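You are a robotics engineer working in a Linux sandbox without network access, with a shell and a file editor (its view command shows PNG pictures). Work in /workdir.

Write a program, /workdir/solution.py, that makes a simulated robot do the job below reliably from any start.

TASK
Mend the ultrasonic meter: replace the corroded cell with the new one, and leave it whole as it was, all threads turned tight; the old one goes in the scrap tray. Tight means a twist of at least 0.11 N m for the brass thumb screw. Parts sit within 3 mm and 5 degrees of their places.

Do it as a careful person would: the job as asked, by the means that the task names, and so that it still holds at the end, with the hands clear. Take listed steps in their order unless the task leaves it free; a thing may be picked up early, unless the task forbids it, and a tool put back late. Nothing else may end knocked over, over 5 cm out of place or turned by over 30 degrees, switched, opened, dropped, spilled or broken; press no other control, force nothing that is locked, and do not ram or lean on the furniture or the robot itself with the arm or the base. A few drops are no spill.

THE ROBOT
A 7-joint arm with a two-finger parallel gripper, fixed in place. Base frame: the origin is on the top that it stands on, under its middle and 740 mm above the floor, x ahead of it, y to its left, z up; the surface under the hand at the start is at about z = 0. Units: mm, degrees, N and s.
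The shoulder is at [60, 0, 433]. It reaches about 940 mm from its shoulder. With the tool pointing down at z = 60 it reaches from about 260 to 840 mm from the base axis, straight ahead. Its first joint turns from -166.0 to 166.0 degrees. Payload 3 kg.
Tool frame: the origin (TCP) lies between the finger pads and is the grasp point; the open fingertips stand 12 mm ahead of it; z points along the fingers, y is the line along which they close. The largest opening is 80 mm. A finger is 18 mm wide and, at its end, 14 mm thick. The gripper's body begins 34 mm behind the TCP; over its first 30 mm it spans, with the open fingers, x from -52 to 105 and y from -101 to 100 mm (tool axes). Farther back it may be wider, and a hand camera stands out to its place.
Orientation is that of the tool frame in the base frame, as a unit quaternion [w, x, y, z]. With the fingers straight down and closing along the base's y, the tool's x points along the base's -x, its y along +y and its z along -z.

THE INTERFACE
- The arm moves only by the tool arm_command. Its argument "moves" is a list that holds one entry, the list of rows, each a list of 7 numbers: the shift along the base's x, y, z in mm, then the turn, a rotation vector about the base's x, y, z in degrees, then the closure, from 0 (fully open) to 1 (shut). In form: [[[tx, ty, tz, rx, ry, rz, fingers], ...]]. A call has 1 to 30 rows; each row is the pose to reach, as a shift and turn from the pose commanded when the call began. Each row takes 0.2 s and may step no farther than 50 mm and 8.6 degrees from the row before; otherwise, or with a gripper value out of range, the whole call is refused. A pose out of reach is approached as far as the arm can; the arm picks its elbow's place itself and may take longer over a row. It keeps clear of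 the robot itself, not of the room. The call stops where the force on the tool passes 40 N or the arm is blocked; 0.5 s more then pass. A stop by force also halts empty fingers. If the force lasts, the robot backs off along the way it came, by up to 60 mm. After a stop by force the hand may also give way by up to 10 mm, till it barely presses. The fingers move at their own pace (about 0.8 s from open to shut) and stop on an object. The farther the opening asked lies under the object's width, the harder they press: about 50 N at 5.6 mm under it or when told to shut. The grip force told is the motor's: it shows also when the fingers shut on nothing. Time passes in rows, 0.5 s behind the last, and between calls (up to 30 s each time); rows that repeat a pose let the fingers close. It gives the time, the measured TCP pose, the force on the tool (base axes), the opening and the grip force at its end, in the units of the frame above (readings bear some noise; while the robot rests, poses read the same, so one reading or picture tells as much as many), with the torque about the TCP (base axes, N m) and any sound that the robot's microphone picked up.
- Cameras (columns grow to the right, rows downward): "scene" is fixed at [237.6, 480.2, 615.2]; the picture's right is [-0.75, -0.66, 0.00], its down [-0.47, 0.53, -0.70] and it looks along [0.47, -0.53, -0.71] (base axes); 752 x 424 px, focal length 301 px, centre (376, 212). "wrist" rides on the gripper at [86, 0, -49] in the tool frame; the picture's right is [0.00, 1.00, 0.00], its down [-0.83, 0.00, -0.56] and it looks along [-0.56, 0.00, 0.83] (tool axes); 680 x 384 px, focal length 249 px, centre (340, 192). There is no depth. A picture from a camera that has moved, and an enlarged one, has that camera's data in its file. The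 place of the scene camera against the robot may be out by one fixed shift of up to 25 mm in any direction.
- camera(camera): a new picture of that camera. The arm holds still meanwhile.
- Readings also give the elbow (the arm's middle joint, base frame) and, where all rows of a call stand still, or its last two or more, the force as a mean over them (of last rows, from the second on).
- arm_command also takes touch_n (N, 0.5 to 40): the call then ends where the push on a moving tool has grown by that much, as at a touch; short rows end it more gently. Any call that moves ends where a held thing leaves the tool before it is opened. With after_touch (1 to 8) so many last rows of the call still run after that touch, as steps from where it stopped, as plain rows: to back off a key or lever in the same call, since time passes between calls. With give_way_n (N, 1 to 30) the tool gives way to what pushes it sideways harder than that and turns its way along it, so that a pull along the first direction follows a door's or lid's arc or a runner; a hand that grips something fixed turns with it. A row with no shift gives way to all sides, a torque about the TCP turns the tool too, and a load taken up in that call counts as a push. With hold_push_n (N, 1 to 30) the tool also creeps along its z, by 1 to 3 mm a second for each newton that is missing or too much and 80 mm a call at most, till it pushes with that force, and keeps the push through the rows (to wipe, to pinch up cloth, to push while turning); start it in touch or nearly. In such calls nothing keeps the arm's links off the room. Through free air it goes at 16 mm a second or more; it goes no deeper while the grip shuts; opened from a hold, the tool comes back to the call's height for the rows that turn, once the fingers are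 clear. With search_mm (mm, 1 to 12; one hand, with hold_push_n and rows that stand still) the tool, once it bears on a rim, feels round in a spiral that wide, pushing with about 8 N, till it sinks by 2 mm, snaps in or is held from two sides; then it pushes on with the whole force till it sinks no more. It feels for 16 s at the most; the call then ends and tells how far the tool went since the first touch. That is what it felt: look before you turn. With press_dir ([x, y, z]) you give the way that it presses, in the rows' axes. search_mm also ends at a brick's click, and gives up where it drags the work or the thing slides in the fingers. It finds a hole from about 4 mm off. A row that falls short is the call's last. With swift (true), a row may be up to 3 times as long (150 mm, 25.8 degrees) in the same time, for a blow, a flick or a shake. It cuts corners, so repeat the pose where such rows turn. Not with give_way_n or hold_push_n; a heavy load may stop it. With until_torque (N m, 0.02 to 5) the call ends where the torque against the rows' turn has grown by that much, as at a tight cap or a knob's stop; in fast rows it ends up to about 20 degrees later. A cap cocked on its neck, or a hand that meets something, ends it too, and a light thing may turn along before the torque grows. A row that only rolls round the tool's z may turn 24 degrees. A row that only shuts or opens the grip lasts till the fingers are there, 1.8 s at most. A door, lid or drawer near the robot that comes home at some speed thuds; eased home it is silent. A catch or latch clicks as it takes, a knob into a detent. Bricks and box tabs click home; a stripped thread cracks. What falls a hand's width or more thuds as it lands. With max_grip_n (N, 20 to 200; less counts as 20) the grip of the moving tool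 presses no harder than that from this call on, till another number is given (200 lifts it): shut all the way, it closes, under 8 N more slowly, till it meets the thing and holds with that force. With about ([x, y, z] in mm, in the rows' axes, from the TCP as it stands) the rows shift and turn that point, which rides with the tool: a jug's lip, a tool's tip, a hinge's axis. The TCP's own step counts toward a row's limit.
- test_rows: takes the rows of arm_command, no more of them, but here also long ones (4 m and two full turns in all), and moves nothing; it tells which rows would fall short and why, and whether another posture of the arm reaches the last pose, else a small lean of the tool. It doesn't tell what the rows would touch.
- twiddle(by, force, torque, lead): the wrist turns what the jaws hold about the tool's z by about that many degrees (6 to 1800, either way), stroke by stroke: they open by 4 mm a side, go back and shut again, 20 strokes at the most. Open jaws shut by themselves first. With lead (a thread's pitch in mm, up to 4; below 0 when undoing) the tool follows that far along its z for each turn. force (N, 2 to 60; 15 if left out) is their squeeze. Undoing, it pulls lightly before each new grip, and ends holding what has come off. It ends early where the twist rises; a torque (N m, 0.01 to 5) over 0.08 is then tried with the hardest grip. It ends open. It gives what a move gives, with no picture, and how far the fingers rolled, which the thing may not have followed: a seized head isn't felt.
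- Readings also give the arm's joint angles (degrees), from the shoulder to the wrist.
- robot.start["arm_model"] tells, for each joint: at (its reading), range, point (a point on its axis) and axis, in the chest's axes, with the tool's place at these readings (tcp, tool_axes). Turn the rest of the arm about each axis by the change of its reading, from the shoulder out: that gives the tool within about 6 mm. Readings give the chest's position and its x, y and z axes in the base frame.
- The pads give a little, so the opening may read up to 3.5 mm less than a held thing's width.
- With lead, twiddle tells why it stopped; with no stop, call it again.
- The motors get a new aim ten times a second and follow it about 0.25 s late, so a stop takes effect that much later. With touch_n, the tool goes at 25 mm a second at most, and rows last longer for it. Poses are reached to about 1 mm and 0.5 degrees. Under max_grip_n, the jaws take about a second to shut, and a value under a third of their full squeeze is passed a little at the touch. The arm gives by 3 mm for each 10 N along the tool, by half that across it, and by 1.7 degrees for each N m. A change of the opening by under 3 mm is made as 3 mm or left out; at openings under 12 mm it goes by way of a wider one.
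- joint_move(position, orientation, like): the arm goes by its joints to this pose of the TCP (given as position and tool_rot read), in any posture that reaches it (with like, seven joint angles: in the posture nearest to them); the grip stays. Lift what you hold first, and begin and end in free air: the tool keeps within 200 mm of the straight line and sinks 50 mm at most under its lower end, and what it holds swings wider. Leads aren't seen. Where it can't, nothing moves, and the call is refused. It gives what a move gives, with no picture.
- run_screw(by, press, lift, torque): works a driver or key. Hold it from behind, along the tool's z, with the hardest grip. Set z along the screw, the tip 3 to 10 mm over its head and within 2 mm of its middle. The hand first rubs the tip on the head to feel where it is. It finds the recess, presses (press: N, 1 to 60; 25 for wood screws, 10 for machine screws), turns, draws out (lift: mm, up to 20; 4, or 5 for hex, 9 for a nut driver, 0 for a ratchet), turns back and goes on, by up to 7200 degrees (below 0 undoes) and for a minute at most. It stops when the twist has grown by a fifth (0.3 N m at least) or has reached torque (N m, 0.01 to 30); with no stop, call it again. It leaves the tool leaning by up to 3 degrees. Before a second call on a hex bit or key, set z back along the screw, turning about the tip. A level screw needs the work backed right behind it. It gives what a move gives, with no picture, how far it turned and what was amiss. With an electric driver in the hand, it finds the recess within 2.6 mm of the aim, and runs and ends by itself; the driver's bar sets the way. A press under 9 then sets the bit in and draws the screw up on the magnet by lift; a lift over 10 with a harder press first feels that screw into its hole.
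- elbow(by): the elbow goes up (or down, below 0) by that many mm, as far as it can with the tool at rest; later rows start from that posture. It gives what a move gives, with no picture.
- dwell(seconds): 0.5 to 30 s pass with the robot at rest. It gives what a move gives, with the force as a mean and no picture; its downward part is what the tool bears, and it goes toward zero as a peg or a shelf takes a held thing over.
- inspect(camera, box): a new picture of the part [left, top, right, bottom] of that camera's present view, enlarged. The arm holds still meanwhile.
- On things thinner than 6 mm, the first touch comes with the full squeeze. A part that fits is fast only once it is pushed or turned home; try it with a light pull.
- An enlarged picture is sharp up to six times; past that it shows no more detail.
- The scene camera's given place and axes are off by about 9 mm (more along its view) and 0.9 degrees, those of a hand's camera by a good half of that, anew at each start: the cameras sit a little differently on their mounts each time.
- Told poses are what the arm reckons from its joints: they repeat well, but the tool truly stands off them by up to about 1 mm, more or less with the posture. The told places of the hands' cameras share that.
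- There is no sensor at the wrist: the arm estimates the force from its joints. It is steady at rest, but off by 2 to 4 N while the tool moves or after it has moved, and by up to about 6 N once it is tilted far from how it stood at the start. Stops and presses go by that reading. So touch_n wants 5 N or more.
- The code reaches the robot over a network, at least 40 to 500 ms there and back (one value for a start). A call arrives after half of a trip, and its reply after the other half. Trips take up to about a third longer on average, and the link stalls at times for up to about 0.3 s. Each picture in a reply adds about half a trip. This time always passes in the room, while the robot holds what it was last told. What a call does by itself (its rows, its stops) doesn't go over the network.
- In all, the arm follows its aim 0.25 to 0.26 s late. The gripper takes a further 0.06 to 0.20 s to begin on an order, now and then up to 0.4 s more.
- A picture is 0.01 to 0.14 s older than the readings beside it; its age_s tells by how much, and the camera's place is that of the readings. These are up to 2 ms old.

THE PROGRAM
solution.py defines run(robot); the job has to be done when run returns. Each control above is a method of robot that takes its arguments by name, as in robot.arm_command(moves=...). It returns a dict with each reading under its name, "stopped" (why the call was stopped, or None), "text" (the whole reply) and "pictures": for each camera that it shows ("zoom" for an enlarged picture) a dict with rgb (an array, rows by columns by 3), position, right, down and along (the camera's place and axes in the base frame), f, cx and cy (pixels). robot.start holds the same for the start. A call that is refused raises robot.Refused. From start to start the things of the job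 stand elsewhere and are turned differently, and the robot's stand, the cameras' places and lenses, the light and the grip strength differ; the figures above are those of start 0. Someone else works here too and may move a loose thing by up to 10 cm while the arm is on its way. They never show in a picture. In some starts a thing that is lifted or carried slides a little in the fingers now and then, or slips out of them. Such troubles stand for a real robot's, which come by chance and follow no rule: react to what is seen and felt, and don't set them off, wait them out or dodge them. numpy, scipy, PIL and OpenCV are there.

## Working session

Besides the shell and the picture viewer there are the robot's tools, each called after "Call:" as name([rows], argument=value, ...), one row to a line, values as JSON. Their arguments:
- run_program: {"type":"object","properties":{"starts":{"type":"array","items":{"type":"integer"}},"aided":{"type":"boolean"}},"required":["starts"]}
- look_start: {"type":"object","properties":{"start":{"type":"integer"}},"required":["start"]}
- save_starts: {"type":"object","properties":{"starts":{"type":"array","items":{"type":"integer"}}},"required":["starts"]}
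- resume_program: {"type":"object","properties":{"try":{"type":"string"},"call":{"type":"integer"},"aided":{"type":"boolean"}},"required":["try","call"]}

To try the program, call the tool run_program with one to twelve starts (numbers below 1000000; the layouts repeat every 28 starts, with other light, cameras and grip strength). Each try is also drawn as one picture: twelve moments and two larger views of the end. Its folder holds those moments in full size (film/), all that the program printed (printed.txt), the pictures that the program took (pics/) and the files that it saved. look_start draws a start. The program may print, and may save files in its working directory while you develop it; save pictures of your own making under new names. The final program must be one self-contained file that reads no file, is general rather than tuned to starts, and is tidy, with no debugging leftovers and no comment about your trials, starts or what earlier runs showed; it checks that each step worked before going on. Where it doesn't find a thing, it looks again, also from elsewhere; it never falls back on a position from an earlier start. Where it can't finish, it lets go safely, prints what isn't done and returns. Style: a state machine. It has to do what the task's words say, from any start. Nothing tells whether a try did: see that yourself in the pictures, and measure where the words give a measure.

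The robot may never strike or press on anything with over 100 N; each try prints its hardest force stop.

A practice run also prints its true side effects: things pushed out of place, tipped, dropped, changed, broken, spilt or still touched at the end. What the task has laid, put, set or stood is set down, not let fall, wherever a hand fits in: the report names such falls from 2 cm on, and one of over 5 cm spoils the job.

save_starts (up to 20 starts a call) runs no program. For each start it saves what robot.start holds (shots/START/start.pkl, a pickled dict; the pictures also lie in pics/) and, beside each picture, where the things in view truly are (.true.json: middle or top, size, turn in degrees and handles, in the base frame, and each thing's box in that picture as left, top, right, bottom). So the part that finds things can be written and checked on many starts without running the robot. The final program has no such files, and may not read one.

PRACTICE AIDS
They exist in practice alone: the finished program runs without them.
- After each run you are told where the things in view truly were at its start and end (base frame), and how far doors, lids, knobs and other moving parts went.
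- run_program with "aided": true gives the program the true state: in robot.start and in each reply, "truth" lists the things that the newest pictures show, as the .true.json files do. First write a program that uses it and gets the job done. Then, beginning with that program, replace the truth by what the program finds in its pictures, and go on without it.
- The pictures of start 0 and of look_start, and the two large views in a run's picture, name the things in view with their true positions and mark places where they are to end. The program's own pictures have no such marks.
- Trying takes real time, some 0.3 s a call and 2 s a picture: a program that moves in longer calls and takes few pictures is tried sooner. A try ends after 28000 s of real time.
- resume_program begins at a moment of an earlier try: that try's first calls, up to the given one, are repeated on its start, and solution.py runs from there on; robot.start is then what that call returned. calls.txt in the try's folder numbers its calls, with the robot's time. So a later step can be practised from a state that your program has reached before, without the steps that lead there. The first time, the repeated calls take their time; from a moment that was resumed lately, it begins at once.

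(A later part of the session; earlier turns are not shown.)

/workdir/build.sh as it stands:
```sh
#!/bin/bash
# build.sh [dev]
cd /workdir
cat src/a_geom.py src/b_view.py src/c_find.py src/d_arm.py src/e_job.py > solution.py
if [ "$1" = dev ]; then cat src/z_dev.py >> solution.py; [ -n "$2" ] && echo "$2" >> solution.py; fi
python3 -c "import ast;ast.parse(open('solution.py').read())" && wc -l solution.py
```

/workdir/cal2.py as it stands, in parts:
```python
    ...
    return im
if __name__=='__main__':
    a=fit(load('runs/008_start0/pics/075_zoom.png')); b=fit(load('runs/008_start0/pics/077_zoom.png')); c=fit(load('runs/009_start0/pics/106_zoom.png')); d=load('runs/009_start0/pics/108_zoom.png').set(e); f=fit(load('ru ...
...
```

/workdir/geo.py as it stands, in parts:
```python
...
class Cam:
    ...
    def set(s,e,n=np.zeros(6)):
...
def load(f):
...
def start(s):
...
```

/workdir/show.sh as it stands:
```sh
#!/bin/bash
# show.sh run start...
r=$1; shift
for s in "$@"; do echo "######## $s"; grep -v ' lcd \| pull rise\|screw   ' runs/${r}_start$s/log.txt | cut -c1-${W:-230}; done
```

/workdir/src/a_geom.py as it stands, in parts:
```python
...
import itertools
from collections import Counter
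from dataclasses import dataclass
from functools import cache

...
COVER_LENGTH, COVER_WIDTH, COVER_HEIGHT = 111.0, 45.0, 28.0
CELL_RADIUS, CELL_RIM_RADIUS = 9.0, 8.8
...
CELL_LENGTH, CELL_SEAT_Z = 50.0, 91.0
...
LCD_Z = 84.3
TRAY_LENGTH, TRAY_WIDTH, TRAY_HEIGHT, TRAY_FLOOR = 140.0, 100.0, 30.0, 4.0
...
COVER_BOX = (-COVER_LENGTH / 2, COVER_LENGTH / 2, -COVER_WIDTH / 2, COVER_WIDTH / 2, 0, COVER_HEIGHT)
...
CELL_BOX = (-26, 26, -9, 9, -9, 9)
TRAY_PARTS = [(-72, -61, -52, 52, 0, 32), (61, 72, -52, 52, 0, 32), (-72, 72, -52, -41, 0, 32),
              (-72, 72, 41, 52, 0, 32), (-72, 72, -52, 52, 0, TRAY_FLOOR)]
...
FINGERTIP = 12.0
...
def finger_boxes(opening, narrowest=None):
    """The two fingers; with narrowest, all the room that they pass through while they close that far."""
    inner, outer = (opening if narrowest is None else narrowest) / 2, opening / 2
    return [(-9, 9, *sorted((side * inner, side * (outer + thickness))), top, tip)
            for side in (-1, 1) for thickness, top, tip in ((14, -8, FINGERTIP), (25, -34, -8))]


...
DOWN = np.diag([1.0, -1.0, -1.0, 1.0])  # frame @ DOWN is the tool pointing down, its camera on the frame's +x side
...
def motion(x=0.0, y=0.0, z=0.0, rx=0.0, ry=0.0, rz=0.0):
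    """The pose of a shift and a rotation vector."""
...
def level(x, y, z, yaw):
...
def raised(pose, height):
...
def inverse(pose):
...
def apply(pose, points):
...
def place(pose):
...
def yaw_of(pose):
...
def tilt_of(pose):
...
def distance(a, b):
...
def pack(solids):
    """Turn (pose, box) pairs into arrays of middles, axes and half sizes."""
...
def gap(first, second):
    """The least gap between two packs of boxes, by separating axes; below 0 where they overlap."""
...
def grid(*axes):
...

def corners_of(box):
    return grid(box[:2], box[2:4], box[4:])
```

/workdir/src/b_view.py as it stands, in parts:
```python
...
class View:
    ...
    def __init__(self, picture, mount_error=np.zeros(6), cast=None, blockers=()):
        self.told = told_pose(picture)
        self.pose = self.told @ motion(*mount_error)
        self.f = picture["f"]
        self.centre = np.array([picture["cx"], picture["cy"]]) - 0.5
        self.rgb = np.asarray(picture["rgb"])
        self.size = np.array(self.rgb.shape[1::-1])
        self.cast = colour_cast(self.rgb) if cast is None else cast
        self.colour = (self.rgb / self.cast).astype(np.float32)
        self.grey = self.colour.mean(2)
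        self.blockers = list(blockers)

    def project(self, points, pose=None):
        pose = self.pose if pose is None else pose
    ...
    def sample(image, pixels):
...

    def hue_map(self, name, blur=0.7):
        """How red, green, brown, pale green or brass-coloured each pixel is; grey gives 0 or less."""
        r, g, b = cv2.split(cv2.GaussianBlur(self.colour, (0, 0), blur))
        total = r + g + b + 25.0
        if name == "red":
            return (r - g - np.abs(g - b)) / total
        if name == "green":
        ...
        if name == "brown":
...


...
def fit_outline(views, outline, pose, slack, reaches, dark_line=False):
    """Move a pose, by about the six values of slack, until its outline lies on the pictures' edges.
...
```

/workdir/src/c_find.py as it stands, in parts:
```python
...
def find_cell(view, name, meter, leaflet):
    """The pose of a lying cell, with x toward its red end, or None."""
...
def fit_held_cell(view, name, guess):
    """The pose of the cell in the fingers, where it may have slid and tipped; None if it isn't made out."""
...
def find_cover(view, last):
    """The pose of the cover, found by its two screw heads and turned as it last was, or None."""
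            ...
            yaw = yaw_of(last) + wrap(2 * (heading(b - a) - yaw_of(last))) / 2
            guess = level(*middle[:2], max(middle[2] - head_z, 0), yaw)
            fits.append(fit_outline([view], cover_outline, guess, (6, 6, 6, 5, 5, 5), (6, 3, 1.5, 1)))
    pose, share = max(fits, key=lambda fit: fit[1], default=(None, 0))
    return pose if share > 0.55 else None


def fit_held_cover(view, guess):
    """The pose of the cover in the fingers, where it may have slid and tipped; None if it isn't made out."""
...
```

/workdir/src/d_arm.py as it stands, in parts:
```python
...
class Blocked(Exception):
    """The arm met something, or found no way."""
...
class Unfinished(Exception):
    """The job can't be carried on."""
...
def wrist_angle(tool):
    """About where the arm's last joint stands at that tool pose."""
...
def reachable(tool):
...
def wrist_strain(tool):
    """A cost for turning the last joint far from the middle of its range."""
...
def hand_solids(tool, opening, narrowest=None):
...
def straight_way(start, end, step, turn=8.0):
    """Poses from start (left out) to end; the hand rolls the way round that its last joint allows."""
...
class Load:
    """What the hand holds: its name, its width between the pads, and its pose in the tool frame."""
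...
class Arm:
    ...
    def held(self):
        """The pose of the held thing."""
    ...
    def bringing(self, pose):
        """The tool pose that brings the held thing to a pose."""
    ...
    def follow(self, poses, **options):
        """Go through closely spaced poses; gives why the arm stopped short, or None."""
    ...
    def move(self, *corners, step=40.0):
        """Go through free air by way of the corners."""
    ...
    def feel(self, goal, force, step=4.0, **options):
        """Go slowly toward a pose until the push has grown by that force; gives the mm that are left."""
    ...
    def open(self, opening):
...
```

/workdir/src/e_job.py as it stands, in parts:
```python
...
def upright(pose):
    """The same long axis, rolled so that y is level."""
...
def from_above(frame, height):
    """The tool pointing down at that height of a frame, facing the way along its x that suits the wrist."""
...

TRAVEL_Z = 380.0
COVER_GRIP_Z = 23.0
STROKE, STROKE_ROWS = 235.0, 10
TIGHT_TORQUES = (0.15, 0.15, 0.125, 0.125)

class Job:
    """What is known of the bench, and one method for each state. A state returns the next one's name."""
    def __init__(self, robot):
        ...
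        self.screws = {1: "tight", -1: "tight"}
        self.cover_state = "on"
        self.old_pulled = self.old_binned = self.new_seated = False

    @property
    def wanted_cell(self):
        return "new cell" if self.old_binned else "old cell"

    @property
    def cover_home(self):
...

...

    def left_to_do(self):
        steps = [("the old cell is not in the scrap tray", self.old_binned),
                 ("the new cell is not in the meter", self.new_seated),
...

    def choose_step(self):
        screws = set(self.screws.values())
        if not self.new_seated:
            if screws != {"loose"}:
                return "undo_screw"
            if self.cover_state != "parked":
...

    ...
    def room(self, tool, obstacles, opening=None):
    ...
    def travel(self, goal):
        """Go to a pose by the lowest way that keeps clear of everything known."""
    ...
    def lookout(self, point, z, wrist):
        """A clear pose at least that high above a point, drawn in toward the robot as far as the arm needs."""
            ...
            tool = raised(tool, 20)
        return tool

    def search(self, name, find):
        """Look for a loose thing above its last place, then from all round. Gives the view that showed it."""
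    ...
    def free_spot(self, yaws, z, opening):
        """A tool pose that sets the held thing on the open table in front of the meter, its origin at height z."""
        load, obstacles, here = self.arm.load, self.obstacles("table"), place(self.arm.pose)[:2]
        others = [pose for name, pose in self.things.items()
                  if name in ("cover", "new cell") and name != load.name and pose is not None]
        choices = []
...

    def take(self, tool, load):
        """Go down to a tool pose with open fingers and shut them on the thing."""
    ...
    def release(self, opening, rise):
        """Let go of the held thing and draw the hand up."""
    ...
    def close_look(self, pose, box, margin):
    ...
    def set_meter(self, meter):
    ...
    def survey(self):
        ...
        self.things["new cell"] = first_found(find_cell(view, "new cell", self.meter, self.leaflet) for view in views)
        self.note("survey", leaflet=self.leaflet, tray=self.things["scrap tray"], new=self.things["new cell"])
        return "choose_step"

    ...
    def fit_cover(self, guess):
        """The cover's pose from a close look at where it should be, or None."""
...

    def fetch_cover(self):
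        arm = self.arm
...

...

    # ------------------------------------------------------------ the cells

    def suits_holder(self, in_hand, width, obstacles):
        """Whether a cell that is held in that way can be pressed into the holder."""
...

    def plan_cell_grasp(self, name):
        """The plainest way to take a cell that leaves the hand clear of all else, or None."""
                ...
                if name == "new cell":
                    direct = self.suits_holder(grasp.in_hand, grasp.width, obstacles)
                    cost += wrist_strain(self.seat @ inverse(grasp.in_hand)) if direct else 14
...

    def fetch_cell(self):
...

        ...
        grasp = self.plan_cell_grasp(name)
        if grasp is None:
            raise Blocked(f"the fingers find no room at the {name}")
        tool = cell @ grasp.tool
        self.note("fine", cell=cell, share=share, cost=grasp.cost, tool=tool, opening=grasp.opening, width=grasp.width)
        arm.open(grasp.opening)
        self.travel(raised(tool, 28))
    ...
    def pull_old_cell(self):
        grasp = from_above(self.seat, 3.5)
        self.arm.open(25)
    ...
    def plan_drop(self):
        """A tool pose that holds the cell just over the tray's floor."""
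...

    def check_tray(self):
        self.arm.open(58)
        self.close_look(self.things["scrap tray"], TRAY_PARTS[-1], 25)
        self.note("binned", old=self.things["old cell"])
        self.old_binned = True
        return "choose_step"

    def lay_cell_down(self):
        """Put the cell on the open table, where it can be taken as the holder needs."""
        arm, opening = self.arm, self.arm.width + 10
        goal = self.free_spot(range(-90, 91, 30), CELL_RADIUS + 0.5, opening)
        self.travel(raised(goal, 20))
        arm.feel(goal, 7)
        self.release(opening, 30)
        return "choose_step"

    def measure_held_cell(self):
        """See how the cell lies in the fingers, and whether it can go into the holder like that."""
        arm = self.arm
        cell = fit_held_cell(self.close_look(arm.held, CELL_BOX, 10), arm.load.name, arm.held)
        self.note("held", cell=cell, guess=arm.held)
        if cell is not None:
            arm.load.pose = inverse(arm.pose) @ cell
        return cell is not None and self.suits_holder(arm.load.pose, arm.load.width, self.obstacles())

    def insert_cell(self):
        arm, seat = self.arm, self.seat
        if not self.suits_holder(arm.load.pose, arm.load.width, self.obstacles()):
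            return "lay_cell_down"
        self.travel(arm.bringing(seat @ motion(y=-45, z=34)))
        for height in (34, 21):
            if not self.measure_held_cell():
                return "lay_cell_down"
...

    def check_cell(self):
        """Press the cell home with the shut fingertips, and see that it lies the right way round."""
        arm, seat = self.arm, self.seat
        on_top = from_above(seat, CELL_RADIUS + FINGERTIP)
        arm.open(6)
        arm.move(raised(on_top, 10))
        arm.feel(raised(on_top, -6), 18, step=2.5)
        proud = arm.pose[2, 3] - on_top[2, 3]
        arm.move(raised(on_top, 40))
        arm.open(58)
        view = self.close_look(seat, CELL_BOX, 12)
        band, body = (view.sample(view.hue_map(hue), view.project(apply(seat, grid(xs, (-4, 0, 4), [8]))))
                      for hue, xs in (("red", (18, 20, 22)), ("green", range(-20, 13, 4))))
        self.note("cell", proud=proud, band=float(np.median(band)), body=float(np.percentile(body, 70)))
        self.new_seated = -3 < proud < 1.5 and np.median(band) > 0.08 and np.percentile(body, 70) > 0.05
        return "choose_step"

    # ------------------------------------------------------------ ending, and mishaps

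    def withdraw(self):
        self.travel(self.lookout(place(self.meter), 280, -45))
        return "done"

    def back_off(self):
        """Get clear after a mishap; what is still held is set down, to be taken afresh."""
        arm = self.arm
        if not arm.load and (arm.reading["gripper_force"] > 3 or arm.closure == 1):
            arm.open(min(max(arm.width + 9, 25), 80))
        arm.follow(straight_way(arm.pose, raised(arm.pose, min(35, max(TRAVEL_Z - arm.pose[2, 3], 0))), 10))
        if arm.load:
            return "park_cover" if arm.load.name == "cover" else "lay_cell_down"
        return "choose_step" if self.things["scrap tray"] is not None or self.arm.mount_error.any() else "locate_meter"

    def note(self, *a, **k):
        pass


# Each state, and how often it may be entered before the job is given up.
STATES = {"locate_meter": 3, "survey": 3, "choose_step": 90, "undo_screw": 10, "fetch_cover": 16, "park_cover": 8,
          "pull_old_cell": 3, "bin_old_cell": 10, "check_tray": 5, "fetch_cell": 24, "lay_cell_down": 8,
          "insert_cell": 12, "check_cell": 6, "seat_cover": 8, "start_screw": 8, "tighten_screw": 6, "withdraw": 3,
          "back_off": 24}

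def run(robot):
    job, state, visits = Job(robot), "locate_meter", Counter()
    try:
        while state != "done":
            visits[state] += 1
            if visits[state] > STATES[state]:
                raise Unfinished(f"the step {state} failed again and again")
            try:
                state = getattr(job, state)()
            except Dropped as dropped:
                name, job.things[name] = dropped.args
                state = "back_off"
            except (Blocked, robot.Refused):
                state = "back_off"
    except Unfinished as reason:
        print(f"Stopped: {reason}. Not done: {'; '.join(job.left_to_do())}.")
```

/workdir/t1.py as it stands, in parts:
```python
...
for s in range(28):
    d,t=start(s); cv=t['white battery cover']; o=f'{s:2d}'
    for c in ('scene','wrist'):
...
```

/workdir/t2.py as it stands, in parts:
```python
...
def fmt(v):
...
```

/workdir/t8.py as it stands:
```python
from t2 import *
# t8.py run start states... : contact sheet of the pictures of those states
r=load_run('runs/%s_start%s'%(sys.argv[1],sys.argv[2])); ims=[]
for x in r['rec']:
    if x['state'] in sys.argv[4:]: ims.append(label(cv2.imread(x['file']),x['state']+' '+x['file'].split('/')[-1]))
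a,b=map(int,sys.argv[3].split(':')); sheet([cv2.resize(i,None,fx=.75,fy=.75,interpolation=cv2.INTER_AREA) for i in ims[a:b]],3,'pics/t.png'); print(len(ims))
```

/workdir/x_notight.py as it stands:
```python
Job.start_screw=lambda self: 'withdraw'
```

```bash
cd /workdir && python3 - <<'E'
def sub(path, old, new, count=1):
    s=open(path).read(); assert s.count(old)>=1, (path, old); open(path,'w').write(s.replace(old,new) if count==0 else s.replace(old,new,count))
def between(path, a, b, new):
    s=open(path).read(); i=s.index(a); j=s.index(b,i) if b else len(s); open(path,'w').write(s[:i]+new+s[j:])
G,V,F,A,J=('src/%s.py'%n for n in ('a_geom','b_view','c_find','d_arm','e_job'))
sub(G,'''from collections import Counter
''','''from collections import Counter
from contextlib import suppress
''')
sub(G,'''            for side in (-1, 1) for thickness, top, tip in ((14, -8, FINGERTIP), (25, -34, -8))]''',
'''            for side in (-1, 1) for thickness, top, tip in ((14, -8, FINGERTIP), (19, -16, -8), (25, -34, -16))]''')
sub(G,'''def corners_of(box):
    return grid(box[:2], box[2:4], box[4:])
''','''def corners_of(box):
    return grid(box[:2], box[2:4], box[4:])


def misfit(box, a, b):
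    """How far apart a box's corners lie at two poses, at most."""
    return float(np.linalg.norm(apply(a, corners_of(box)) - apply(b, corners_of(box)), axis=1).max())

''')
sub(V,'''        self.blockers = list(blockers)
''','''        self.blockers = list(blockers)
        self.hue_map = cache(self._hue_map)
''')
sub(V,"def hue_map(self, name, blur=0.7):","def _hue_map(self, name, blur=0.7):")
sub(F,'''            guess = level(*middle[:2], max(middle[2] - head_z, 0), yaw)
            fits.append(fit_outline([view], cover_outline, guess, (6, 6, 6, 5, 5, 5), (6, 3, 1.5, 1)))
''','''            for roll in (0, -18, 18):
                guess = level(*middle[:2], max(middle[2], head_z), yaw) @ motion(rx=roll) @ motion(z=-head_z)
                fits.append(fit_outline([view], cover_outline, guess, (6, 6, 6, 6, 5, 5), (6, 3, 1.5, 1)))
''')
sub(J,'''TRAVEL_Z = 380.0
COVER_GRIP_Z = 23.0
''','''TRAVEL_Z = 380.0
COVER_REST_Y, COVER_CARRY_Z, COVER_OPENING = 57.0, 108.0, 58.0
HOLDER_LEAN = 7.0
''')
sub(J,'''        self.cover_state = "on"
''','''        self.cover_state = "on"  # or "parked", "astray", "in the way"
''')
sub(J,'''    @property
    def seat(self):
        return raised(self.meter, CELL_SEAT_Z)
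''','''    @property
    def seat(self):
        """A cell's place in the holder, rolled so that the hand on it leans away from the parked cover."""
        return self.meter @ motion(z=CELL_SEAT_Z, rx=HOLDER_LEAN)
''')
sub(J,'''        """A tool pose that sets the held thing on the open table in front of the meter, its origin at height z."""''',
'''        """A pose for the held thing on the open table in front of the meter, with its origin at height z."""''')
sub(J,'''                  if name in ("cover", "new cell") and name != load.name and pose is not None]''',
'''                  if name in ("cover", self.wanted_cell) and name != load.name and pose is not None]''')
sub(J,'''                    return tool
        raise Unfinished("there is no free place on the table")''','''                    return tool @ load.pose
        raise Unfinished("there is no free place on the table")''')
between(J,'    def fetch_cover(self):','    # ------------------------------------------------------------ the cells','''    def plan_cover_grasp(self):
        """The plainest tool pose on the cover that leaves the hand clear of all else, and the cover's pose in it."""
        cover, obstacles = self.things["cover"], self.obstacles("cover")
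        for lean, along, height in grid((0, -12, 12, -24, 24), (0, -15, 15), (23, 27, 31)):
            square = from_above(cover @ motion(along), height)
            tool = square @ motion(rx=lean)
            if reachable(tool) and gap(pack(hand_solids(tool, COVER_OPENING, COVER_WIDTH)), obstacles) > 1.5:
                return tool, inverse(square) @ cover
        raise Blocked("the fingers find no room at the cover")

    def fetch_cover(self):
        arm, last = self.arm, self.things["cover"]
        arm.open(COVER_OPENING)
        if self.cover_state != "on":
            self.search("cover", lambda view: find_cover(view, last))
        if self.cover_state != "in the way":
            self.cover_state = "astray"
        self.travel(raised(self.plan_cover_grasp()[0], 45))
        cover = self.fit_cover(self.things["cover"])
        if cover is None:
            return "fetch_cover"
        self.things["cover"] = cover
        grasp, in_hand = self.plan_cover_grasp()
        arm.move(raised(grasp, 20))
        self.take(grasp, Load("cover", COVER_WIDTH, in_hand))
        if arm.feel(raised(arm.pose, 6), 14, step=2) > 3 and misfit(COVER_BOX, cover, self.cover_home) < 3:
            arm.move(grasp)
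            self.release(COVER_OPENING, 30)
            self.cover_state, self.screws = "on", dict.fromkeys(self.screws, "started")
            return "choose_step"
        arm.move(raised(grasp, max(COVER_CARRY_Z - cover[2, 3], 12) if cover[2, 3] > 60 else 22), step=8)
        return "seat_cover" if self.new_seated else "park_cover"

    def measure_held_cover(self):
        guess = self.arm.held
        cover = fit_held_cover(self.close_look(guess, COVER_BOX, 8), guess)
        self.note("held", cover=cover, guess=guess)
        if cover is not None:
            self.arm.load.pose = inverse(self.arm.pose) @ cover

    def ease_cover(self, goal):
        """Level the cover and feel its way to a pose close by, looking how it lies in the fingers."""
        arm = self.arm
        for attempt in range(5):
            x, y, z = place(arm.held)
            arm.move(arm.bringing(level(x, y, max(z + attempt, goal[2, 3]), yaw_of(arm.held))), step=6)
            arm.feel(arm.bringing(goal), 10)
            self.measure_held_cover()
            if misfit(COVER_BOX, arm.held, goal) < 2:
                return
        raise Blocked("the cover does not get to its place")

    def set_cover_down(self, goal):
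        """Carry the cover low and set it down; gives how far from that pose it then lies."""
        arm = self.arm
        over = raised(goal, COVER_CARRY_Z - goal[2, 3] if goal[2, 3] > 60 else 22)
        if min(arm.held[2, 3], goal[2, 3]) < 60:
            self.travel(arm.bringing(raised(over, 10)))
        self.measure_held_cover()
        self.ease_cover(over)
        self.ease_cover(raised(goal, 9))
        arm.move(arm.bringing(raised(goal, 8)))
        down = arm.bringing(raised(goal, -1.5))
        if arm.feel(down, 12, step=2) > 4:
            arm.feel(down, 12, step=2)
        self.release(COVER_OPENING, 45)
        cover = self.fit_cover(self.things["cover"])
        if cover is None:
            return np.inf
        self.things["cover"] = cover
        return misfit(COVER_BOX, cover, goal)

    def park_cover(self):
        """The cover rests on the meter's flat top, a short way off, unless it has to go on the table."""
        if self.cover_state != "in the way" and self.arm.held[2, 3] > 60:
            goal = self.meter @ motion(y=COVER_REST_Y, z=LCD_Z)
        else:
            goal = self.free_spot((0,), 0, COVER_OPENING)
        if self.set_cover_down(goal) < 4:
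            self.cover_state = "parked"
        return "choose_step"

    def seat_cover(self):
        if self.set_cover_down(self.cover_home) < 2.5:
            self.things["cover"], self.cover_state = self.cover_home, "on"
        return "choose_step"

''')
between(J,'    def suits_holder(','    def plan_cell_grasp(','''    def suits_holder(self, in_hand, width, obstacles, margin):
        """Whether a cell that is held in that way can be pressed into the holder."""
        tool = self.seat @ inverse(in_hand)
        return (width < CELL_LENGTH and reachable(tool) and wrist_strain(tool) < 6 + (1 - margin)
                and tilt_of(tool) < 20 and gap(pack(hand_solids(tool, 25, width)), obstacles) > margin)

''')
sub(J,"self.suits_holder(grasp.in_hand, grasp.width, obstacles)","self.suits_holder(grasp.in_hand, grasp.width, obstacles, 1)")
sub(J,'''        if grasp is None:
            raise Blocked(f"the fingers find no room at the {name}")
''','''        if grasp is None:
            if distance(cell, self.things["cover"]) < 190:
                self.cover_state = "in the way"
            raise Blocked(f"the fingers find no room at the {name}")
''')
sub(J,"grasp = from_above(self.seat, 3.5)","grasp = from_above(self.seat, 4.5)")
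between(J,'    def check_tray(self):','    def insert_cell(self):','''    def check_tray(self):
        self.arm.open(COVER_OPENING)
        tray = self.things["scrap tray"]
        view = self.close_look(tray, TRAY_PARTS[-1], 25)
        floor = apply(tray, grid(range(-62, 63, 2), range(-42, 43, 2), [TRAY_FLOOR + CELL_RADIUS]))
        area = 4 * np.count_nonzero(view.sample(view.hue_map("brown"), view.project(floor)) > 0.06)
        self.note("binned", old=self.things["old cell"], area=area)
        self.old_binned = area > 120
        return "choose_step"

    def lay_cell_down(self):
        """Put the cell on the open table, where it can be taken as the holder needs."""
        arm, opening = self.arm, self.arm.width + 10
        goal = arm.bringing(self.free_spot(range(-90, 91, 30), CELL_RADIUS + 0.5, opening))
        self.travel(raised(goal, 20))
        arm.feel(goal, 7)
        self.release(opening, 30)
        return "choose_step"

    def measure_held_cell(self):
        """See how the cell lies in the fingers; gives whether it can go into the holder like that."""
        arm = self.arm
        cell = fit_held_cell(self.close_look(arm.held, CELL_BOX, 10), arm.load.name, arm.held)
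        self.note("held", cell=cell, guess=arm.held)
        if cell is not None:
            arm.load.pose = inverse(arm.pose) @ cell
        return cell is not None and self.suits_holder(arm.load.pose, arm.load.width, self.obstacles(), -1)

''')
sub(J,'''        if not self.suits_holder(arm.load.pose, arm.load.width, self.obstacles()):
            return "lay_cell_down"
        self.travel(arm.bringing(seat @ motion(y=-45, z=34)))
        for height in (34, 21):
''','''        if not self.suits_holder(arm.load.pose, arm.load.width, self.obstacles(), 0):
            return "lay_cell_down"
        self.travel(arm.bringing(raised(seat, 36)))
        for height in (21,):
''')
between(J,'    def check_cell(self):','    def note(self','''    def check_cell(self):
        """Press the cell home with the shut fingertips, and see that it lies the right way round."""
        arm, seat = self.arm, upright(self.seat)
        on_top = from_above(seat, CELL_RADIUS + FINGERTIP)
        arm.open(6)
        arm.move(raised(on_top, 10))
        arm.feel(raised(on_top, -6), 18, step=2.5)
        proud = arm.pose[2, 3] - on_top[2, 3]
        arm.move(raised(on_top, 42))
        arm.open(COVER_OPENING)
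        cell = find_cell(self.close_look(seat, CELL_BOX, 12), "new cell", self.meter, self.leaflet)
        self.note("seated", proud=proud, cell=cell)
        self.new_seated = cell is not None and -3 < proud < 1.5 and misfit((-25, 25, 0, 0, 0, 0), cell, seat) < 3
        return "choose_step"

    # ------------------------------------------------------------ ending, and mishaps

    def withdraw(self):
        self.travel(self.lookout(place(self.meter), 280, -45))
        return "done"

    def draw_clear(self):
        arm = self.arm
        if not arm.load and (arm.reading["gripper_force"] > 3 or arm.closure == 1):
            arm.open(np.clip(arm.width + 9, 25, 80))
        arm.follow(straight_way(arm.pose, raised(arm.pose, np.clip(TRAVEL_Z - arm.pose[2, 3], 0, 35)), 10))

    def back_off(self):
        """Get clear after a mishap; what is still held is set down, to be taken afresh."""
        self.draw_clear()
        if self.arm.load:
            return "park_cover" if self.arm.load.name == "cover" else "lay_cell_down"
        return "choose_step"

    def give_up(self, mishaps):
        """Set down what is held, let go and take the hand away."""
        arm = self.arm
        with suppress(*mishaps):
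            if arm.load:
                getattr(self, self.back_off())()
        with suppress(*mishaps):
            if arm.load:
                arm.feel(raised(arm.pose, FINGERTIP - arm.pose[2, 3]), 7)
                arm.open(min(arm.width + 10, 80))
        with suppress(*mishaps):
            self.draw_clear()

''')
sub(J,'''        screws = set(self.screws.values())
        if not self.new_seated:''','''        screws = set(self.screws.values())
        if not self.surveyed:
            return "locate_meter"
        if not self.new_seated:''')
sub(J,"self.old_pulled = self.old_binned = self.new_seated = False","self.surveyed = self.old_pulled = self.old_binned = self.new_seated = False")
sub(J,'''        self.note("survey", leaflet=self.leaflet''','''        self.surveyed = True
        self.note("survey", leaflet=self.leaflet''')
between(J,'def run(robot):',None,'''def run(robot):
    job, state, visits = Job(robot), "locate_meter", Counter()
    setbacks = (Blocked, robot.Refused, ValueError, cv2.error)  # the last two come from fits that break down
    try:
        while state != "done":
            visits[state] += 1
            if visits[state] > STATES[state]:
                raise Unfinished(f"the step {state} failed again and again")
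            try:
                state = getattr(job, state)()
            except Dropped as dropped:
                name, pose = dropped.args
                job.things[name], state = pose, "back_off"
            except setbacks:
                state = "back_off"
        print("Done: the new cell is in, the cover is on, the screws are tight and the old cell is in the tray.")
    except Unfinished as reason:
        job.give_up(setbacks + (Dropped, Unfinished))
        print(f"Stopped: {reason}. Not done: {'; '.join(job.left_to_do()) or 'the hand is not back'}.")
''')
E
cat > t3.py <<'E'
from t2 import *
exec(open('src/e_job.py').read())
from geo import start
import os
LEAF={2:(508,-28,-172),3:(439,-116,-175),5:(507,-43,-177),9:(448,-46,-177)}
def job_for(s):
    d,t=start(s)
    class R: start=d
    j=Job(R); cv=t['white battery cover']; j.set_meter(level(*cv['centre'][:2],0,cv['yaw']))
    tr=t['scrap tray']; j.things['scrap tray']=level(*tr.get('centre',tr.get('top'))[:2],0,tr['yaw'])
    if 'leaflet' in t: j.leaflet=level(*t['leaflet']['centre'][:2],0,t['leaflet']['yaw'])@motion(y=-96.5)
    elif s in LEAF: j.leaflet=level(*LEAF[s][:2],0,LEAF[s][2])@motion(y=-96.5)
    c=t['new cell']; j.things['new cell']=level(*c['centre'],c['yaw']); return j
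def put(arm,g,w):
    q=Rotation.from_matrix(g[:3,:3]).as_quat(); arm.reading=dict(arm.reading,position=place(g),grip_width=w,tool_rot=[q[3],*q[:3]])
def prepared(s):
    j=job_for(s); arm=j.arm
    j.things['cover']=j.meter@motion(y=COVER_REST_Y,z=LCD_Z)
    g=from_above(j.seat,4.5); arm.load=Load('old cell',18,inverse(g)@j.seat); put(arm,g,17)
    dr=j.plan_drop(); j.things['old cell']=dr@arm.load.pose; arm.load=None; j.old_binned=True
    return j,dr
if __name__=='__main__':
  for s in range(28):
    t0=time.time(); j,dr=prepared(s); T=j.things
    cg,_=j.plan_cover_grasp()
    o=f'{s:2d} cover room {j.room(cg,j.obstacles("cover"),58):.1f} seat {gap(pack(hand_solids(from_above(j.seat,4.5),25,18)),j.obstacles()):.1f} cell {np.round(place(inverse(j.meter)@T["new cell"])[:2])}'
    g=j.plan_cell_grasp('new cell')
    if g: o+=f' cost {g.cost} op {g.opening} w{g.width} {j.suits_holder(g.in_hand,g.width,j.obstacles("new cell"),1)} {fmt(g.tool@DOWN)} wrist {wrist_angle(T["new cell"]@g.tool):.0f}/{wrist_angle(j.seat@inverse(g.in_hand)):.0f}'
    print(o,'%.1fs'%(time.time()-t0))
E
python3 t3.py; cat t7.py
```

```text
 0 cover room 8.0 seat 2.5 cell [ 162. -128.] cost 4.5 op 34 w18.0 True (0.0 0.0 4.5 y0.0 p0.0 r0.0) wrist -86/22 0.5s
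 1 cover room 8.0 seat 2.5 cell [ 182. -160.] cost 4.5 op 34 w18.0 True (0.0 0.0 4.5 y180.0 p0.0 r0.0) wrist -92/-149 0.1s
 2 cover room 8.0 seat 2.5 cell [ 199. -123.] cost 4.5 op 34 w18.0 True (0.0 0.0 4.5 y0.0 p0.0 r0.0) wrist -18/31 0.1s
 3 cover room 8.0 seat 2.5 cell [164. -66.] cost 4.5 op 34 w18.0 True (0.0 0.0 4.5 y0.0 p0.0 r0.0) wrist -150/24 0.1s
 4 cover room 8.0 seat 2.5 cell [ 117. -177.] cost 4.5 op 34 w18.0 True (0.0 0.0 4.5 y180.0 p0.0 r0.0) wrist -58/-194 0.1s
 5 cover room 8.0 seat 2.5 cell [190. -33.] cost 6.0 op 34 w18.0 True (0.0 0.0 6.0 y0.0 p0.0 r0.0) wrist -2/38 0.1s
 6 cover room 8.0 seat 2.5 cell [153.  11.] cost 4.5 op 34 w18.0 True (0.0 0.0 4.5 y180.0 p0.0 r0.0) wrist 81/-139 0.1s
 7 cover room 8.0 seat 2.5 cell [88. 97.] 4.2s
 8 cover room 8.0 seat 2.5 cell [146.  64.] cost 4.5 op 34 w18.0 True (0.0 0.0 4.5 y0.0 p0.0 r0.0) wrist -15/32 0.1s
 9 cover room 8.0 seat 2.5 cell [ 180. -118.] cost 4.5 op 34 w18.0 True (0.0 0.0 4.5 y0.0 p0.0 r0.0) wrist -111/34 0.1s
10 cover room 8.0 seat 2.5 cell [159. -58.] cost 4.5 op 34 w18.0 True (0.0 0.0 4.5 y0.0 p0.0 r0.0) wrist 22/39 0.1s
11 cover room 8.0 seat 2.5 cell [157.  26.] cost 14.0 op 40 w18.0 True (-4.0 0.0 6.0 y-25.0 p0.0 r0.0) wrist -58/-11 0.2s
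12 cover room 8.0 seat 2.5 cell [147. -33.] cost 10.5 op 40 w18.0 True (0.0 0.0 4.5 y155.0 p0.0 r0.0) wrist 22/-146 0.2s
13 cover room 8.0 seat 2.5 cell [199. -47.] cost 4.5 op 34 w18.0 True (0.0 0.0 4.5 y180.0 p0.0 r0.0) wrist -53/-187 0.1s
14 cover room 8.0 seat 2.5 cell [ 89. -94.] cost 4.5 op 34 w18.0 True (0.0 0.0 4.5 y180.0 p0.0 r0.0) wrist 68/-191 0.2s
15 cover room 8.0 seat 2.5 cell [238.   1.] cost 4.5 op 34 w18.0 True (0.0 0.0 4.5 y0.0 p0.0 r0.0) wrist -130/28 0.1s
16 cover room 8.0 seat 2.5 cell [ 130. -103.] cost 4.5 op 34 w18.0 True (0.0 0.0 4.5 y0.0 p0.0 r0.0) wrist -130/39 0.1s
17 cover room 8.0 seat 2.5 cell [146.  53.] cost 9.5 op 50 w18.0 True (0.0 -12.0 4.5 y180.0 p0.0 r0.0) wrist -46/12 0.2s
18 cover room 8.0 seat 2.5 cell [112. 132.] cost 6.5 op 34 w18.0 True (-4.0 0.0 4.5 y0.0 p0.0 r0.0) wrist 34/-18 0.1s
19 cover room 8.0 seat 2.5 cell [  73. -175.] cost 4.5 op 34 w18.0 True (0.0 0.0 4.5 y0.0 p0.0 r0.0) wrist -25/36 0.1s
20 cover room 8.0 seat 2.5 cell [132. 201.] cost 16.5 op 66 w50.0 False (0.0 0.0 4.5 y90.0 p0.0 r0.0) wrist 101/-63 1.7s
21 cover room 8.0 seat 2.5 cell [103. -96.] cost 4.5 op 34 w18.0 True (0.0 0.0 4.5 y180.0 p0.0 r0.0) wrist -122/-153 0.1s
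22 cover room 8.0 seat 2.5 cell [148.  -5.] cost 4.5 op 34 w18.0 True (0.0 0.0 4.5 y180.0 p0.0 r0.0) wrist 38/-152 0.1s
23 cover room 8.0 seat 2.5 cell [ 200. -117.] cost 4.5 op 34 w18.0 True (0.0 0.0 4.5 y0.0 p0.0 r0.0) wrist -32/39 0.1s
24 cover room 8.0 seat 2.5 cell [-158.  -57.] cost 4.5 op 34 w18.0 True (0.0 0.0 4.5 y180.0 p0.0 r0.0) wrist 23/-155 0.2s
25 cover room 8.0 seat 2.5 cell [140.  65.] cost 4.5 op 34 w18.0 True (0.0 0.0 4.5 y180.0 p0.0 r0.0) wrist -17/-153 0.1s
26 cover room 8.0 seat 2.5 cell [266. -27.] cost 8.0 op 34 w18.0 True (-4.0 0.0 6.0 y0.0 p0.0 r0.0) wrist -71/27 0.1s
27 cover room 8.0 seat 2.5 cell [154.  26.] cost 11.0 op 25 w18.0 True (0.0 1.0 5.9 y180.0 p-0.0 r10.0) wrist -61/-153 0.2s
from t3 import *
rng=np.random.default_rng(int(sys.argv[2])); mode=sys.argv[1]; n=bad=0; t0=time.time(); out=[]
for s in range(28):
    j,_=prepared(s); j.things["cover"]=j.things["cover"] if mode=="moved" else None; c0=j.things['new cell']; M=inverse(j.meter); ob=j.obstacles('new cell','table'); k=0
    while k<int(sys.argv[3]):
        if mode=='moved':
            r=100*np.sqrt(rng.random()); a=rng.random()*2*np.pi; c=level(c0[0,3]+r*np.cos(a),c0[1,3]+r*np.sin(a),9,rng.random()*360)
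        else: c=j.meter@level(rng.uniform(-130,130),rng.uniform(-80,120),9,rng.random()*360)
        if gap(pack([(c,CELL_BOX)]),ob)<0:
            if mode=='moved': continue
            c=raised(c,11.2)
            if gap(pack([(c,CELL_BOX)]),ob)<0 or gap(pack([(raised(c,-1),(-3,3,-3,3,-9,9))]),ob)>0: continue
        k+=1; j.things['new cell']=c; g=j.plan_cell_grasp('new cell'); n+=1
        if g is None: bad+=1; print(s,fmt(M@c),'leaflet y',None if j.leaflet is None else round(-(inverse(j.leaflet)@c)[1,3]),flush=True)
        out.append(g.cost if g else 99)
print(mode,n,bad,np.percentile(out,[50,75,90]),time.time()-t0)
```

```bash
cd /workdir && cat > ed.py <<'E'
def sub(path, old, new, count=1):
    s=open(path).read(); assert s.count(old)>=1, (path, old); open(path,'w').write(s.replace(old,new) if count==0 else s.replace(old,new,count))
def between(path, a, b, new):
    s=open(path).read(); i=s.index(a); j=s.index(b,i) if b else len(s); open(path,'w').write(s[:i]+new+s[j:])
G,V,F,A,J,Z=('src/%s.py'%n for n in ('a_geom','b_view','c_find','d_arm','e_job','z_dev'))
E
python3 - <<'E'
from ed import *
between(J,'    def suits_holder(','    def plan_cell_grasp(','''    def suits_holder(self, in_hand, width, obstacles, leeway=0):
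        """Whether a cell that is held in that way can be pressed into the holder."""
        tool = self.seat @ inverse(in_hand)
        return (width < CELL_LENGTH and reachable(tool) and wrist_strain(tool) < 6 + leeway
                and tilt_of(tool) < 16 + 2 * leeway and gap(pack(hand_solids(tool, 25, width)), obstacles) > 1 - leeway)

''')
sub(J,"self.suits_holder(grasp.in_hand, grasp.width, obstacles, 1)","self.suits_holder(grasp.in_hand, grasp.width, obstacles)")
sub(J,"self.obstacles(), -1)","self.obstacles(), leeway=2)")
sub(J,"self.obstacles(), 0):","self.obstacles(), leeway=1):")
sub(J,'''        self.travel(arm.bringing(raised(seat, 36)))
        for height in (21,):
''','''        self.travel(arm.bringing(motion(*(-45 * self.meter[:3, 1])) @ raised(seat, 34)))
        for height in (34, 21):
''')
E
sed -i 's/j.obstacles("new cell"),1)/j.obstacles("new cell"))/' t3.py
./build.sh dev "$(cat x_notight.py)"
```

```text
1670 solution.py
```

Call:
run_program(starts=[23,3], aided=true)

```text
start 23: the program ran to its end; ended at 294 s after 158 calls; force stops 0; side effects: none; picture: runs/031_start23/film.png
truly, at the start (base frame, mm): white battery cover middle [490.0, 342.0, 92.0], turned 180.0 degrees; new cell middle [290.0, 459.0, 9.0], turned -85.0 degrees; brass thumb screw middle [534.0, 342.0, 97.0], turned -180.0 degrees; brass thumb screw middle [446.0, 342.0, 97.0], turned -180.0 degrees; scrap tray top [556.0, 439.0, 4.0], turned -10.0 degrees
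truly, at the end (base frame, mm): white battery cover middle [490.0, 342.0, 92.0], turned 180.0 degrees; brass thumb screw middle [534.0, 342.0, 101.0], turned 14.0 degrees; brass thumb screw middle [446.0, 342.0, 101.0], turned 13.0 degrees; corroded cell middle [550.0, 437.0, 13.0], turned -70.0 degrees; scrap tray top [556.0, 439.0, 4.0], turned -10.0 degrees; scrap tray middle [556.0, 439.0, 15.0], turned 170.0 degrees; leaflet middle [393.0, 101.0, 133.0], turned -169.0 degrees
Done: the new cell is in, the cover is on, the screws are tight and the old cell is in the tray.
L S u u fC pC pull bin ct fc ins cc fC sC s W

start 3: the program ran to its end; ended at 328 s after 159 calls; force stops 0; side effects: none; picture: runs/031_start3/film.png
truly, at the start (base frame, mm): white battery cover middle [490.0, 192.0, 92.0], turned 180.0 degrees; new cell middle [326.0, 258.0, 9.0], turned 14.0 degrees; brass thumb screw middle [534.0, 192.0, 97.0], turned -180.0 degrees; brass thumb screw middle [446.0, 192.0, 97.0], turned -180.0 degrees; scrap tray top [720.0, 70.0, 4.0], turned 0.0 degrees; scrap tray middle [720.0, 70.0, 15.0], turned 180.0 degrees
truly, at the end (base frame, mm): white battery cover middle [490.0, 191.0, 92.0], turned -180.0 degrees; brass thumb screw middle [534.0, 192.0, 101.0], turned 14.0 degrees; brass thumb screw middle [446.0, 192.0, 101.0], turned 16.0 degrees; corroded cell middle [721.0, 71.0, 13.0], turned 179.0 degrees; scrap tray top [720.0, 70.0, 4.0], turned 0.0 degrees; leaflet middle [439.0, -116.0, 133.0], turned -175.0 degrees; scrap tray middle [720.0, 70.0, 15.0], turned -180.0 degrees
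Done: the new cell is in, the cover is on, the screws are tight and the old cell is in the tray.
L S u u fC pC pull bin ct fc ins cc fC sC slid7 s W
```

```bash
cd /workdir && W=210 ./show.sh 031 23 3 | grep -v 'undo_screw\|screw state\|survey\|locate' ; python3 t8.py 031 3 0:15 park_cover check_tray insert_cell check_cell fetch_cover seat_cover
```

```text
######## 23
  31.6 calibrated strain=0.52 mount=[-3.52, -5.37, -0.82, -0.62, 0.07, -0.42] meter=(489.6 342.6 0.0 y-180.0 p0.0 r0.0)   TRUE ery cover [490.0, 342.0, 92.0] y180.0 t0
 185.2 == fetch_cover (call 77)
 188.1 seen cover=(489.9 342.7 77.6 y179.9 p0.0 r0.2) share=0.96   TRUE ery cover [490.0, 342.0, 92.0] y-180.0 t0
 195.7 == park_cover (call 85)
 195.7 held cover=(490.0 343.5 107.9 y-179.9 p0.3 r-0.2) guess=(489.7 342.7 108.0 y-179.9 p0.1 r0.5)   TRUE ery cover [490.0, 343.0, 123.0] y-180.0 t0
 200.7 held cover=(489.3 286.1 108.0 y-179.8 p-0.2 r-0.1) guess=(489.4 286.0 108.0 y-179.9 p-0.2 r-0.1)   TRUE ery cover [489.0, 285.0, 123.0] y-180.0 t0
 203.5 held cover=(490.3 285.4 94.0 y-179.9 p-0.2 r-0.0) guess=(490.1 285.5 93.7 y-179.8 p-0.2 r-0.1)   TRUE ery cover [490.0, 285.0, 109.0] y-180.0 t0
 208.6 seen cover=(489.8 285.8 83.6 y-180.0 p-0.0 r0.1) share=0.96   TRUE ery cover [490.0, 285.0, 98.0] y-180.0 t0
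 208.6 == pull_old_cell (call 97)
 216.5 == bin_old_cell (call 102)
 220.9 seen tray=(555.2 440.1 0.0 y170.1 p0.0 r-0.0)   TRUE crap tray [556.0, 439.0, 15.0] y170.0 t0
 228.9 == check_tray (call 108)
 230.1 binned old=(555.2 439.8 16.3 y-69.5 p-0.1 r0.1) area=632   TRUE oded cell [550.0, 437.0, 13.0] y-70.0 t30
 230.1 == fetch_cell (call 110)
 232.4 rough cell=(289.0 459.2 10.3 y-84.3 p-0.0 r0.0) cost=4.50   TRUE new cell [290.0, 459.0, 9.0] y-85.0 t0
 235.9 fine cell=(289.0 459.5 9.0 y-84.6 p-0.1 r0.0) share=0.98 cost=4.50 tool=(289.0 459.5 13.5 y-84.6 p-0.1 r0.0) opening=34 width=18.00   TRUE new cell [290.0, 459.0, 9.0] y-85.0 t0
 242.7 == insert_cell (call 119)
 246.9 held cell=(488.0 387.9 124.5 y-179.6 p0.2 r6.7) guess=(488.9 387.7 124.6 y-179.7 p0.1 r6.7)   TRUE new cell [488.0, 388.0, 125.0] y-180.0 t6
 248.9 held cell=(489.7 343.4 125.3 y180.0 p-0.1 r6.9) guess=(490.1 343.2 125.0 y179.9 p-0.2 r6.9)   TRUE new cell [490.0, 343.0, 125.0] y180.0 t6
 250.2 held cell=(490.0 343.3 111.9 y179.9 p-0.2 r6.9) guess=(489.2 342.9 112.1 y-179.9 p-0.1 r6.9)   TRUE new cell [490.0, 343.0, 112.0] y180.0 t6
 254.3 pressed cell=(490.4 342.8 90.1 y179.9 p-0.3 r6.8) force=[-2.1, -3.2, 13.3]   TRUE new cell [490.0, 342.0, 91.0] y-180.0 t6
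 257.7 == check_cell (call 130)
 264.2 seated proud=-0.91 cell=(489.7 342.8 91.2 y179.8 p-0.4 r0.0)   TRUE new cell [490.0, 342.0, 91.0] y-180.0 t4
 264.2 == fetch_cover (call 136)
 269.6 seen cover=(489.3 285.6 83.7 y180.0 p0.0 r0.2) share=0.93   TRUE ery cover [490.0, 285.0, 98.0] y-180.0 t0
 276.9 == seat_cover (call 145)
 276.9 held cover=(489.6 286.2 106.8 y-179.8 p0.3 r0.0) guess=(489.6 285.6 107.7 y179.9 p0.1 r0.3)   TRUE ery cover [490.0, 286.0, 121.0] y-180.0 t0
 281.9 held cover=(489.6 343.0 107.7 y179.9 p-0.1 r-0.2) guess=(489.7 342.8 107.8 y180.0 p-0.2 r-0.2)   TRUE ery cover [490.0, 342.0, 123.0] y180.0 t0
 285.1 held cover=(489.8 342.2 87.2 y179.9 p-0.0 r-0.2) guess=(489.7 342.3 86.7 y179.8 p-0.1 r-0.2)   TRUE ery cover [490.0, 341.0, 102.0] y180.0 t0
 290.3 seen cover=(489.9 342.7 77.7 y179.9 p0.1 r0.1) share=0.94   TRUE ery cover [490.0, 342.0, 92.0] y180.0 t0
 290.3 == start_screw (call 157)
 290.3 == withdraw (call 157)
 293.5 end meter=(489.6 342.6 0.0 y-180.0 p0.0 r0.0)   TRUE ery cover [490.0, 342.0, 92.0] y180.0 t0
######## 3
  33.9 calibrated strain=0.52 mount=[-4.16, 3.05, -6.86, -0.4, -0.1, 0.24] meter=(490.2 192.4 -0.0 y180.0 p0.0 r0.0)   TRUE ery cover [490.0, 192.0, 92.0] y180.0 t0
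 198.1 == fetch_cover (call 77)
 201.3 seen cover=(490.2 192.6 77.4 y180.0 p-0.0 r0.2) share=0.99   TRUE ery cover [490.0, 192.0, 92.0] y-180.0 t0
 210.0 == park_cover (call 85)
 210.0 held cover=(490.7 192.9 108.0 y179.9 p-0.0 r0.1) guess=(490.3 192.3 107.7 y-179.9 p-0.2 r0.5)   TRUE ery cover [490.0, 192.0, 123.0] y-180.0 t0
 215.5 held cover=(490.0 135.8 108.4 y179.9 p-0.1 r0.1) guess=(490.2 135.6 108.4 y179.9 p-0.0 r0.1)   TRUE ery cover [490.0, 135.0, 123.0] y-180.0 t0
 218.7 held cover=(489.6 135.6 93.7 y179.9 p-0.0 r0.1) guess=(489.7 135.6 93.8 y179.8 p-0.2 r0.1)   TRUE ery cover [489.0, 135.0, 108.0] y-180.0 t0
 224.7 seen cover=(490.5 135.4 83.7 y180.0 p-0.1 r0.2) share=0.90   TRUE ery cover [490.0, 135.0, 98.0] y-180.0 t0
 224.7 == pull_old_cell (call 97)
 233.8 == bin_old_cell (call 102)
 239.3 seen tray=(721.6 71.1 0.0 y179.0 p-0.0 r0.0)   TRUE crap tray [720.0, 70.0, 15.0] y180.0 t0
 248.0 == check_tray (call 108)
 249.7 binned old=(721.8 70.8 15.9 y178.9 p0.1 r0.0) area=632   TRUE oded cell [721.0, 71.0, 13.0] y179.0 t5
 249.7 == fetch_cell (call 110)
 253.7 rough cell=(325.6 258.6 10.0 y14.1 p-0.6 r0.0) cost=4.50   TRUE new cell [326.0, 258.0, 9.0] y14.0 t0
 261.4 fine cell=(326.2 258.6 9.0 y14.1 p-0.1 r0.0) share=0.91 cost=4.50 tool=(326.2 258.6 13.5 y14.1 p-0.1 r0.0) opening=34 width=18.00   TRUE new cell [326.0, 258.0, 9.0] y14.0 t0
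 268.6 == insert_cell (call 119)
 276.7 held cell=(490.5 238.5 124.0 y180.0 p-0.3 r7.1) guess=(490.2 238.0 124.5 y179.8 p-0.0 r7.1)   TRUE new cell [490.0, 238.0, 125.0] y180.0 t8
 278.8 held cell=(489.7 192.6 125.5 y-180.0 p0.3 r7.1) guess=(490.0 192.4 125.2 y-179.9 p0.2 r7.1)   TRUE new cell [490.0, 192.0, 126.0] y-180.0 t8
 280.5 held cell=(490.3 192.0 111.8 y-180.0 p0.2 r7.1) guess=(490.3 192.0 111.8 y-180.0 p0.3 r7.1)   TRUE new cell [490.0, 191.0, 112.0] y-180.0 t8
 285.0 pressed cell=(490.3 193.0 89.8 y-180.0 p-0.4 r6.9) force=[-4.0, -1.6, 12.6]   TRUE new cell [490.0, 192.0, 91.0] y180.0 t7
 288.4 == check_cell (call 131)
 296.0 seated proud=-0.38 cell=(489.8 192.5 91.4 y179.8 p0.2 r0.0)   TRUE new cell [490.0, 192.0, 91.0] y180.0 t7
 296.0 == fetch_cover (call 137)
 300.7 seen cover=(486.5 136.2 89.0 y179.4 p3.2 r0.5) share=0.60   TRUE ery cover [490.0, 135.0, 98.0] y-180.0 t0
 309.2 == seat_cover (call 146)
 309.2 held cover=(490.5 137.0 102.0 y179.0 p-0.0 r0.1) guess=(486.4 136.1 107.7 y179.5 p3.2 r0.6)   TRUE ery cover [491.0, 136.0, 116.0] y179.0 t0
 314.5 held cover=(490.7 192.2 108.0 y179.9 p0.0 r-0.2) guess=(490.6 192.4 108.2 y179.8 p-0.0 r-0.0)   TRUE ery cover [490.0, 191.0, 122.0] y180.0 t0
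 318.2 held cover=(490.1 192.6 86.8 y179.9 p0.1 r-0.1) guess=(490.1 192.4 86.8 y179.9 p0.0 r-0.2)   TRUE ery cover [490.0, 192.0, 101.0] y180.0 t0
 324.4 seen cover=(490.6 191.8 77.7 y-180.0 p0.0 r0.3) share=0.96   TRUE ery cover [490.0, 191.0, 92.0] y-180.0 t0
 324.4 == start_screw (call 158)
 324.4 == withdraw (call 158)
 327.6 end meter=(490.2 192.4 -0.0 y180.0 p0.0 r0.0)   TRUE ery cover [490.0, 191.0, 92.0] y-180.0 t0
16
```

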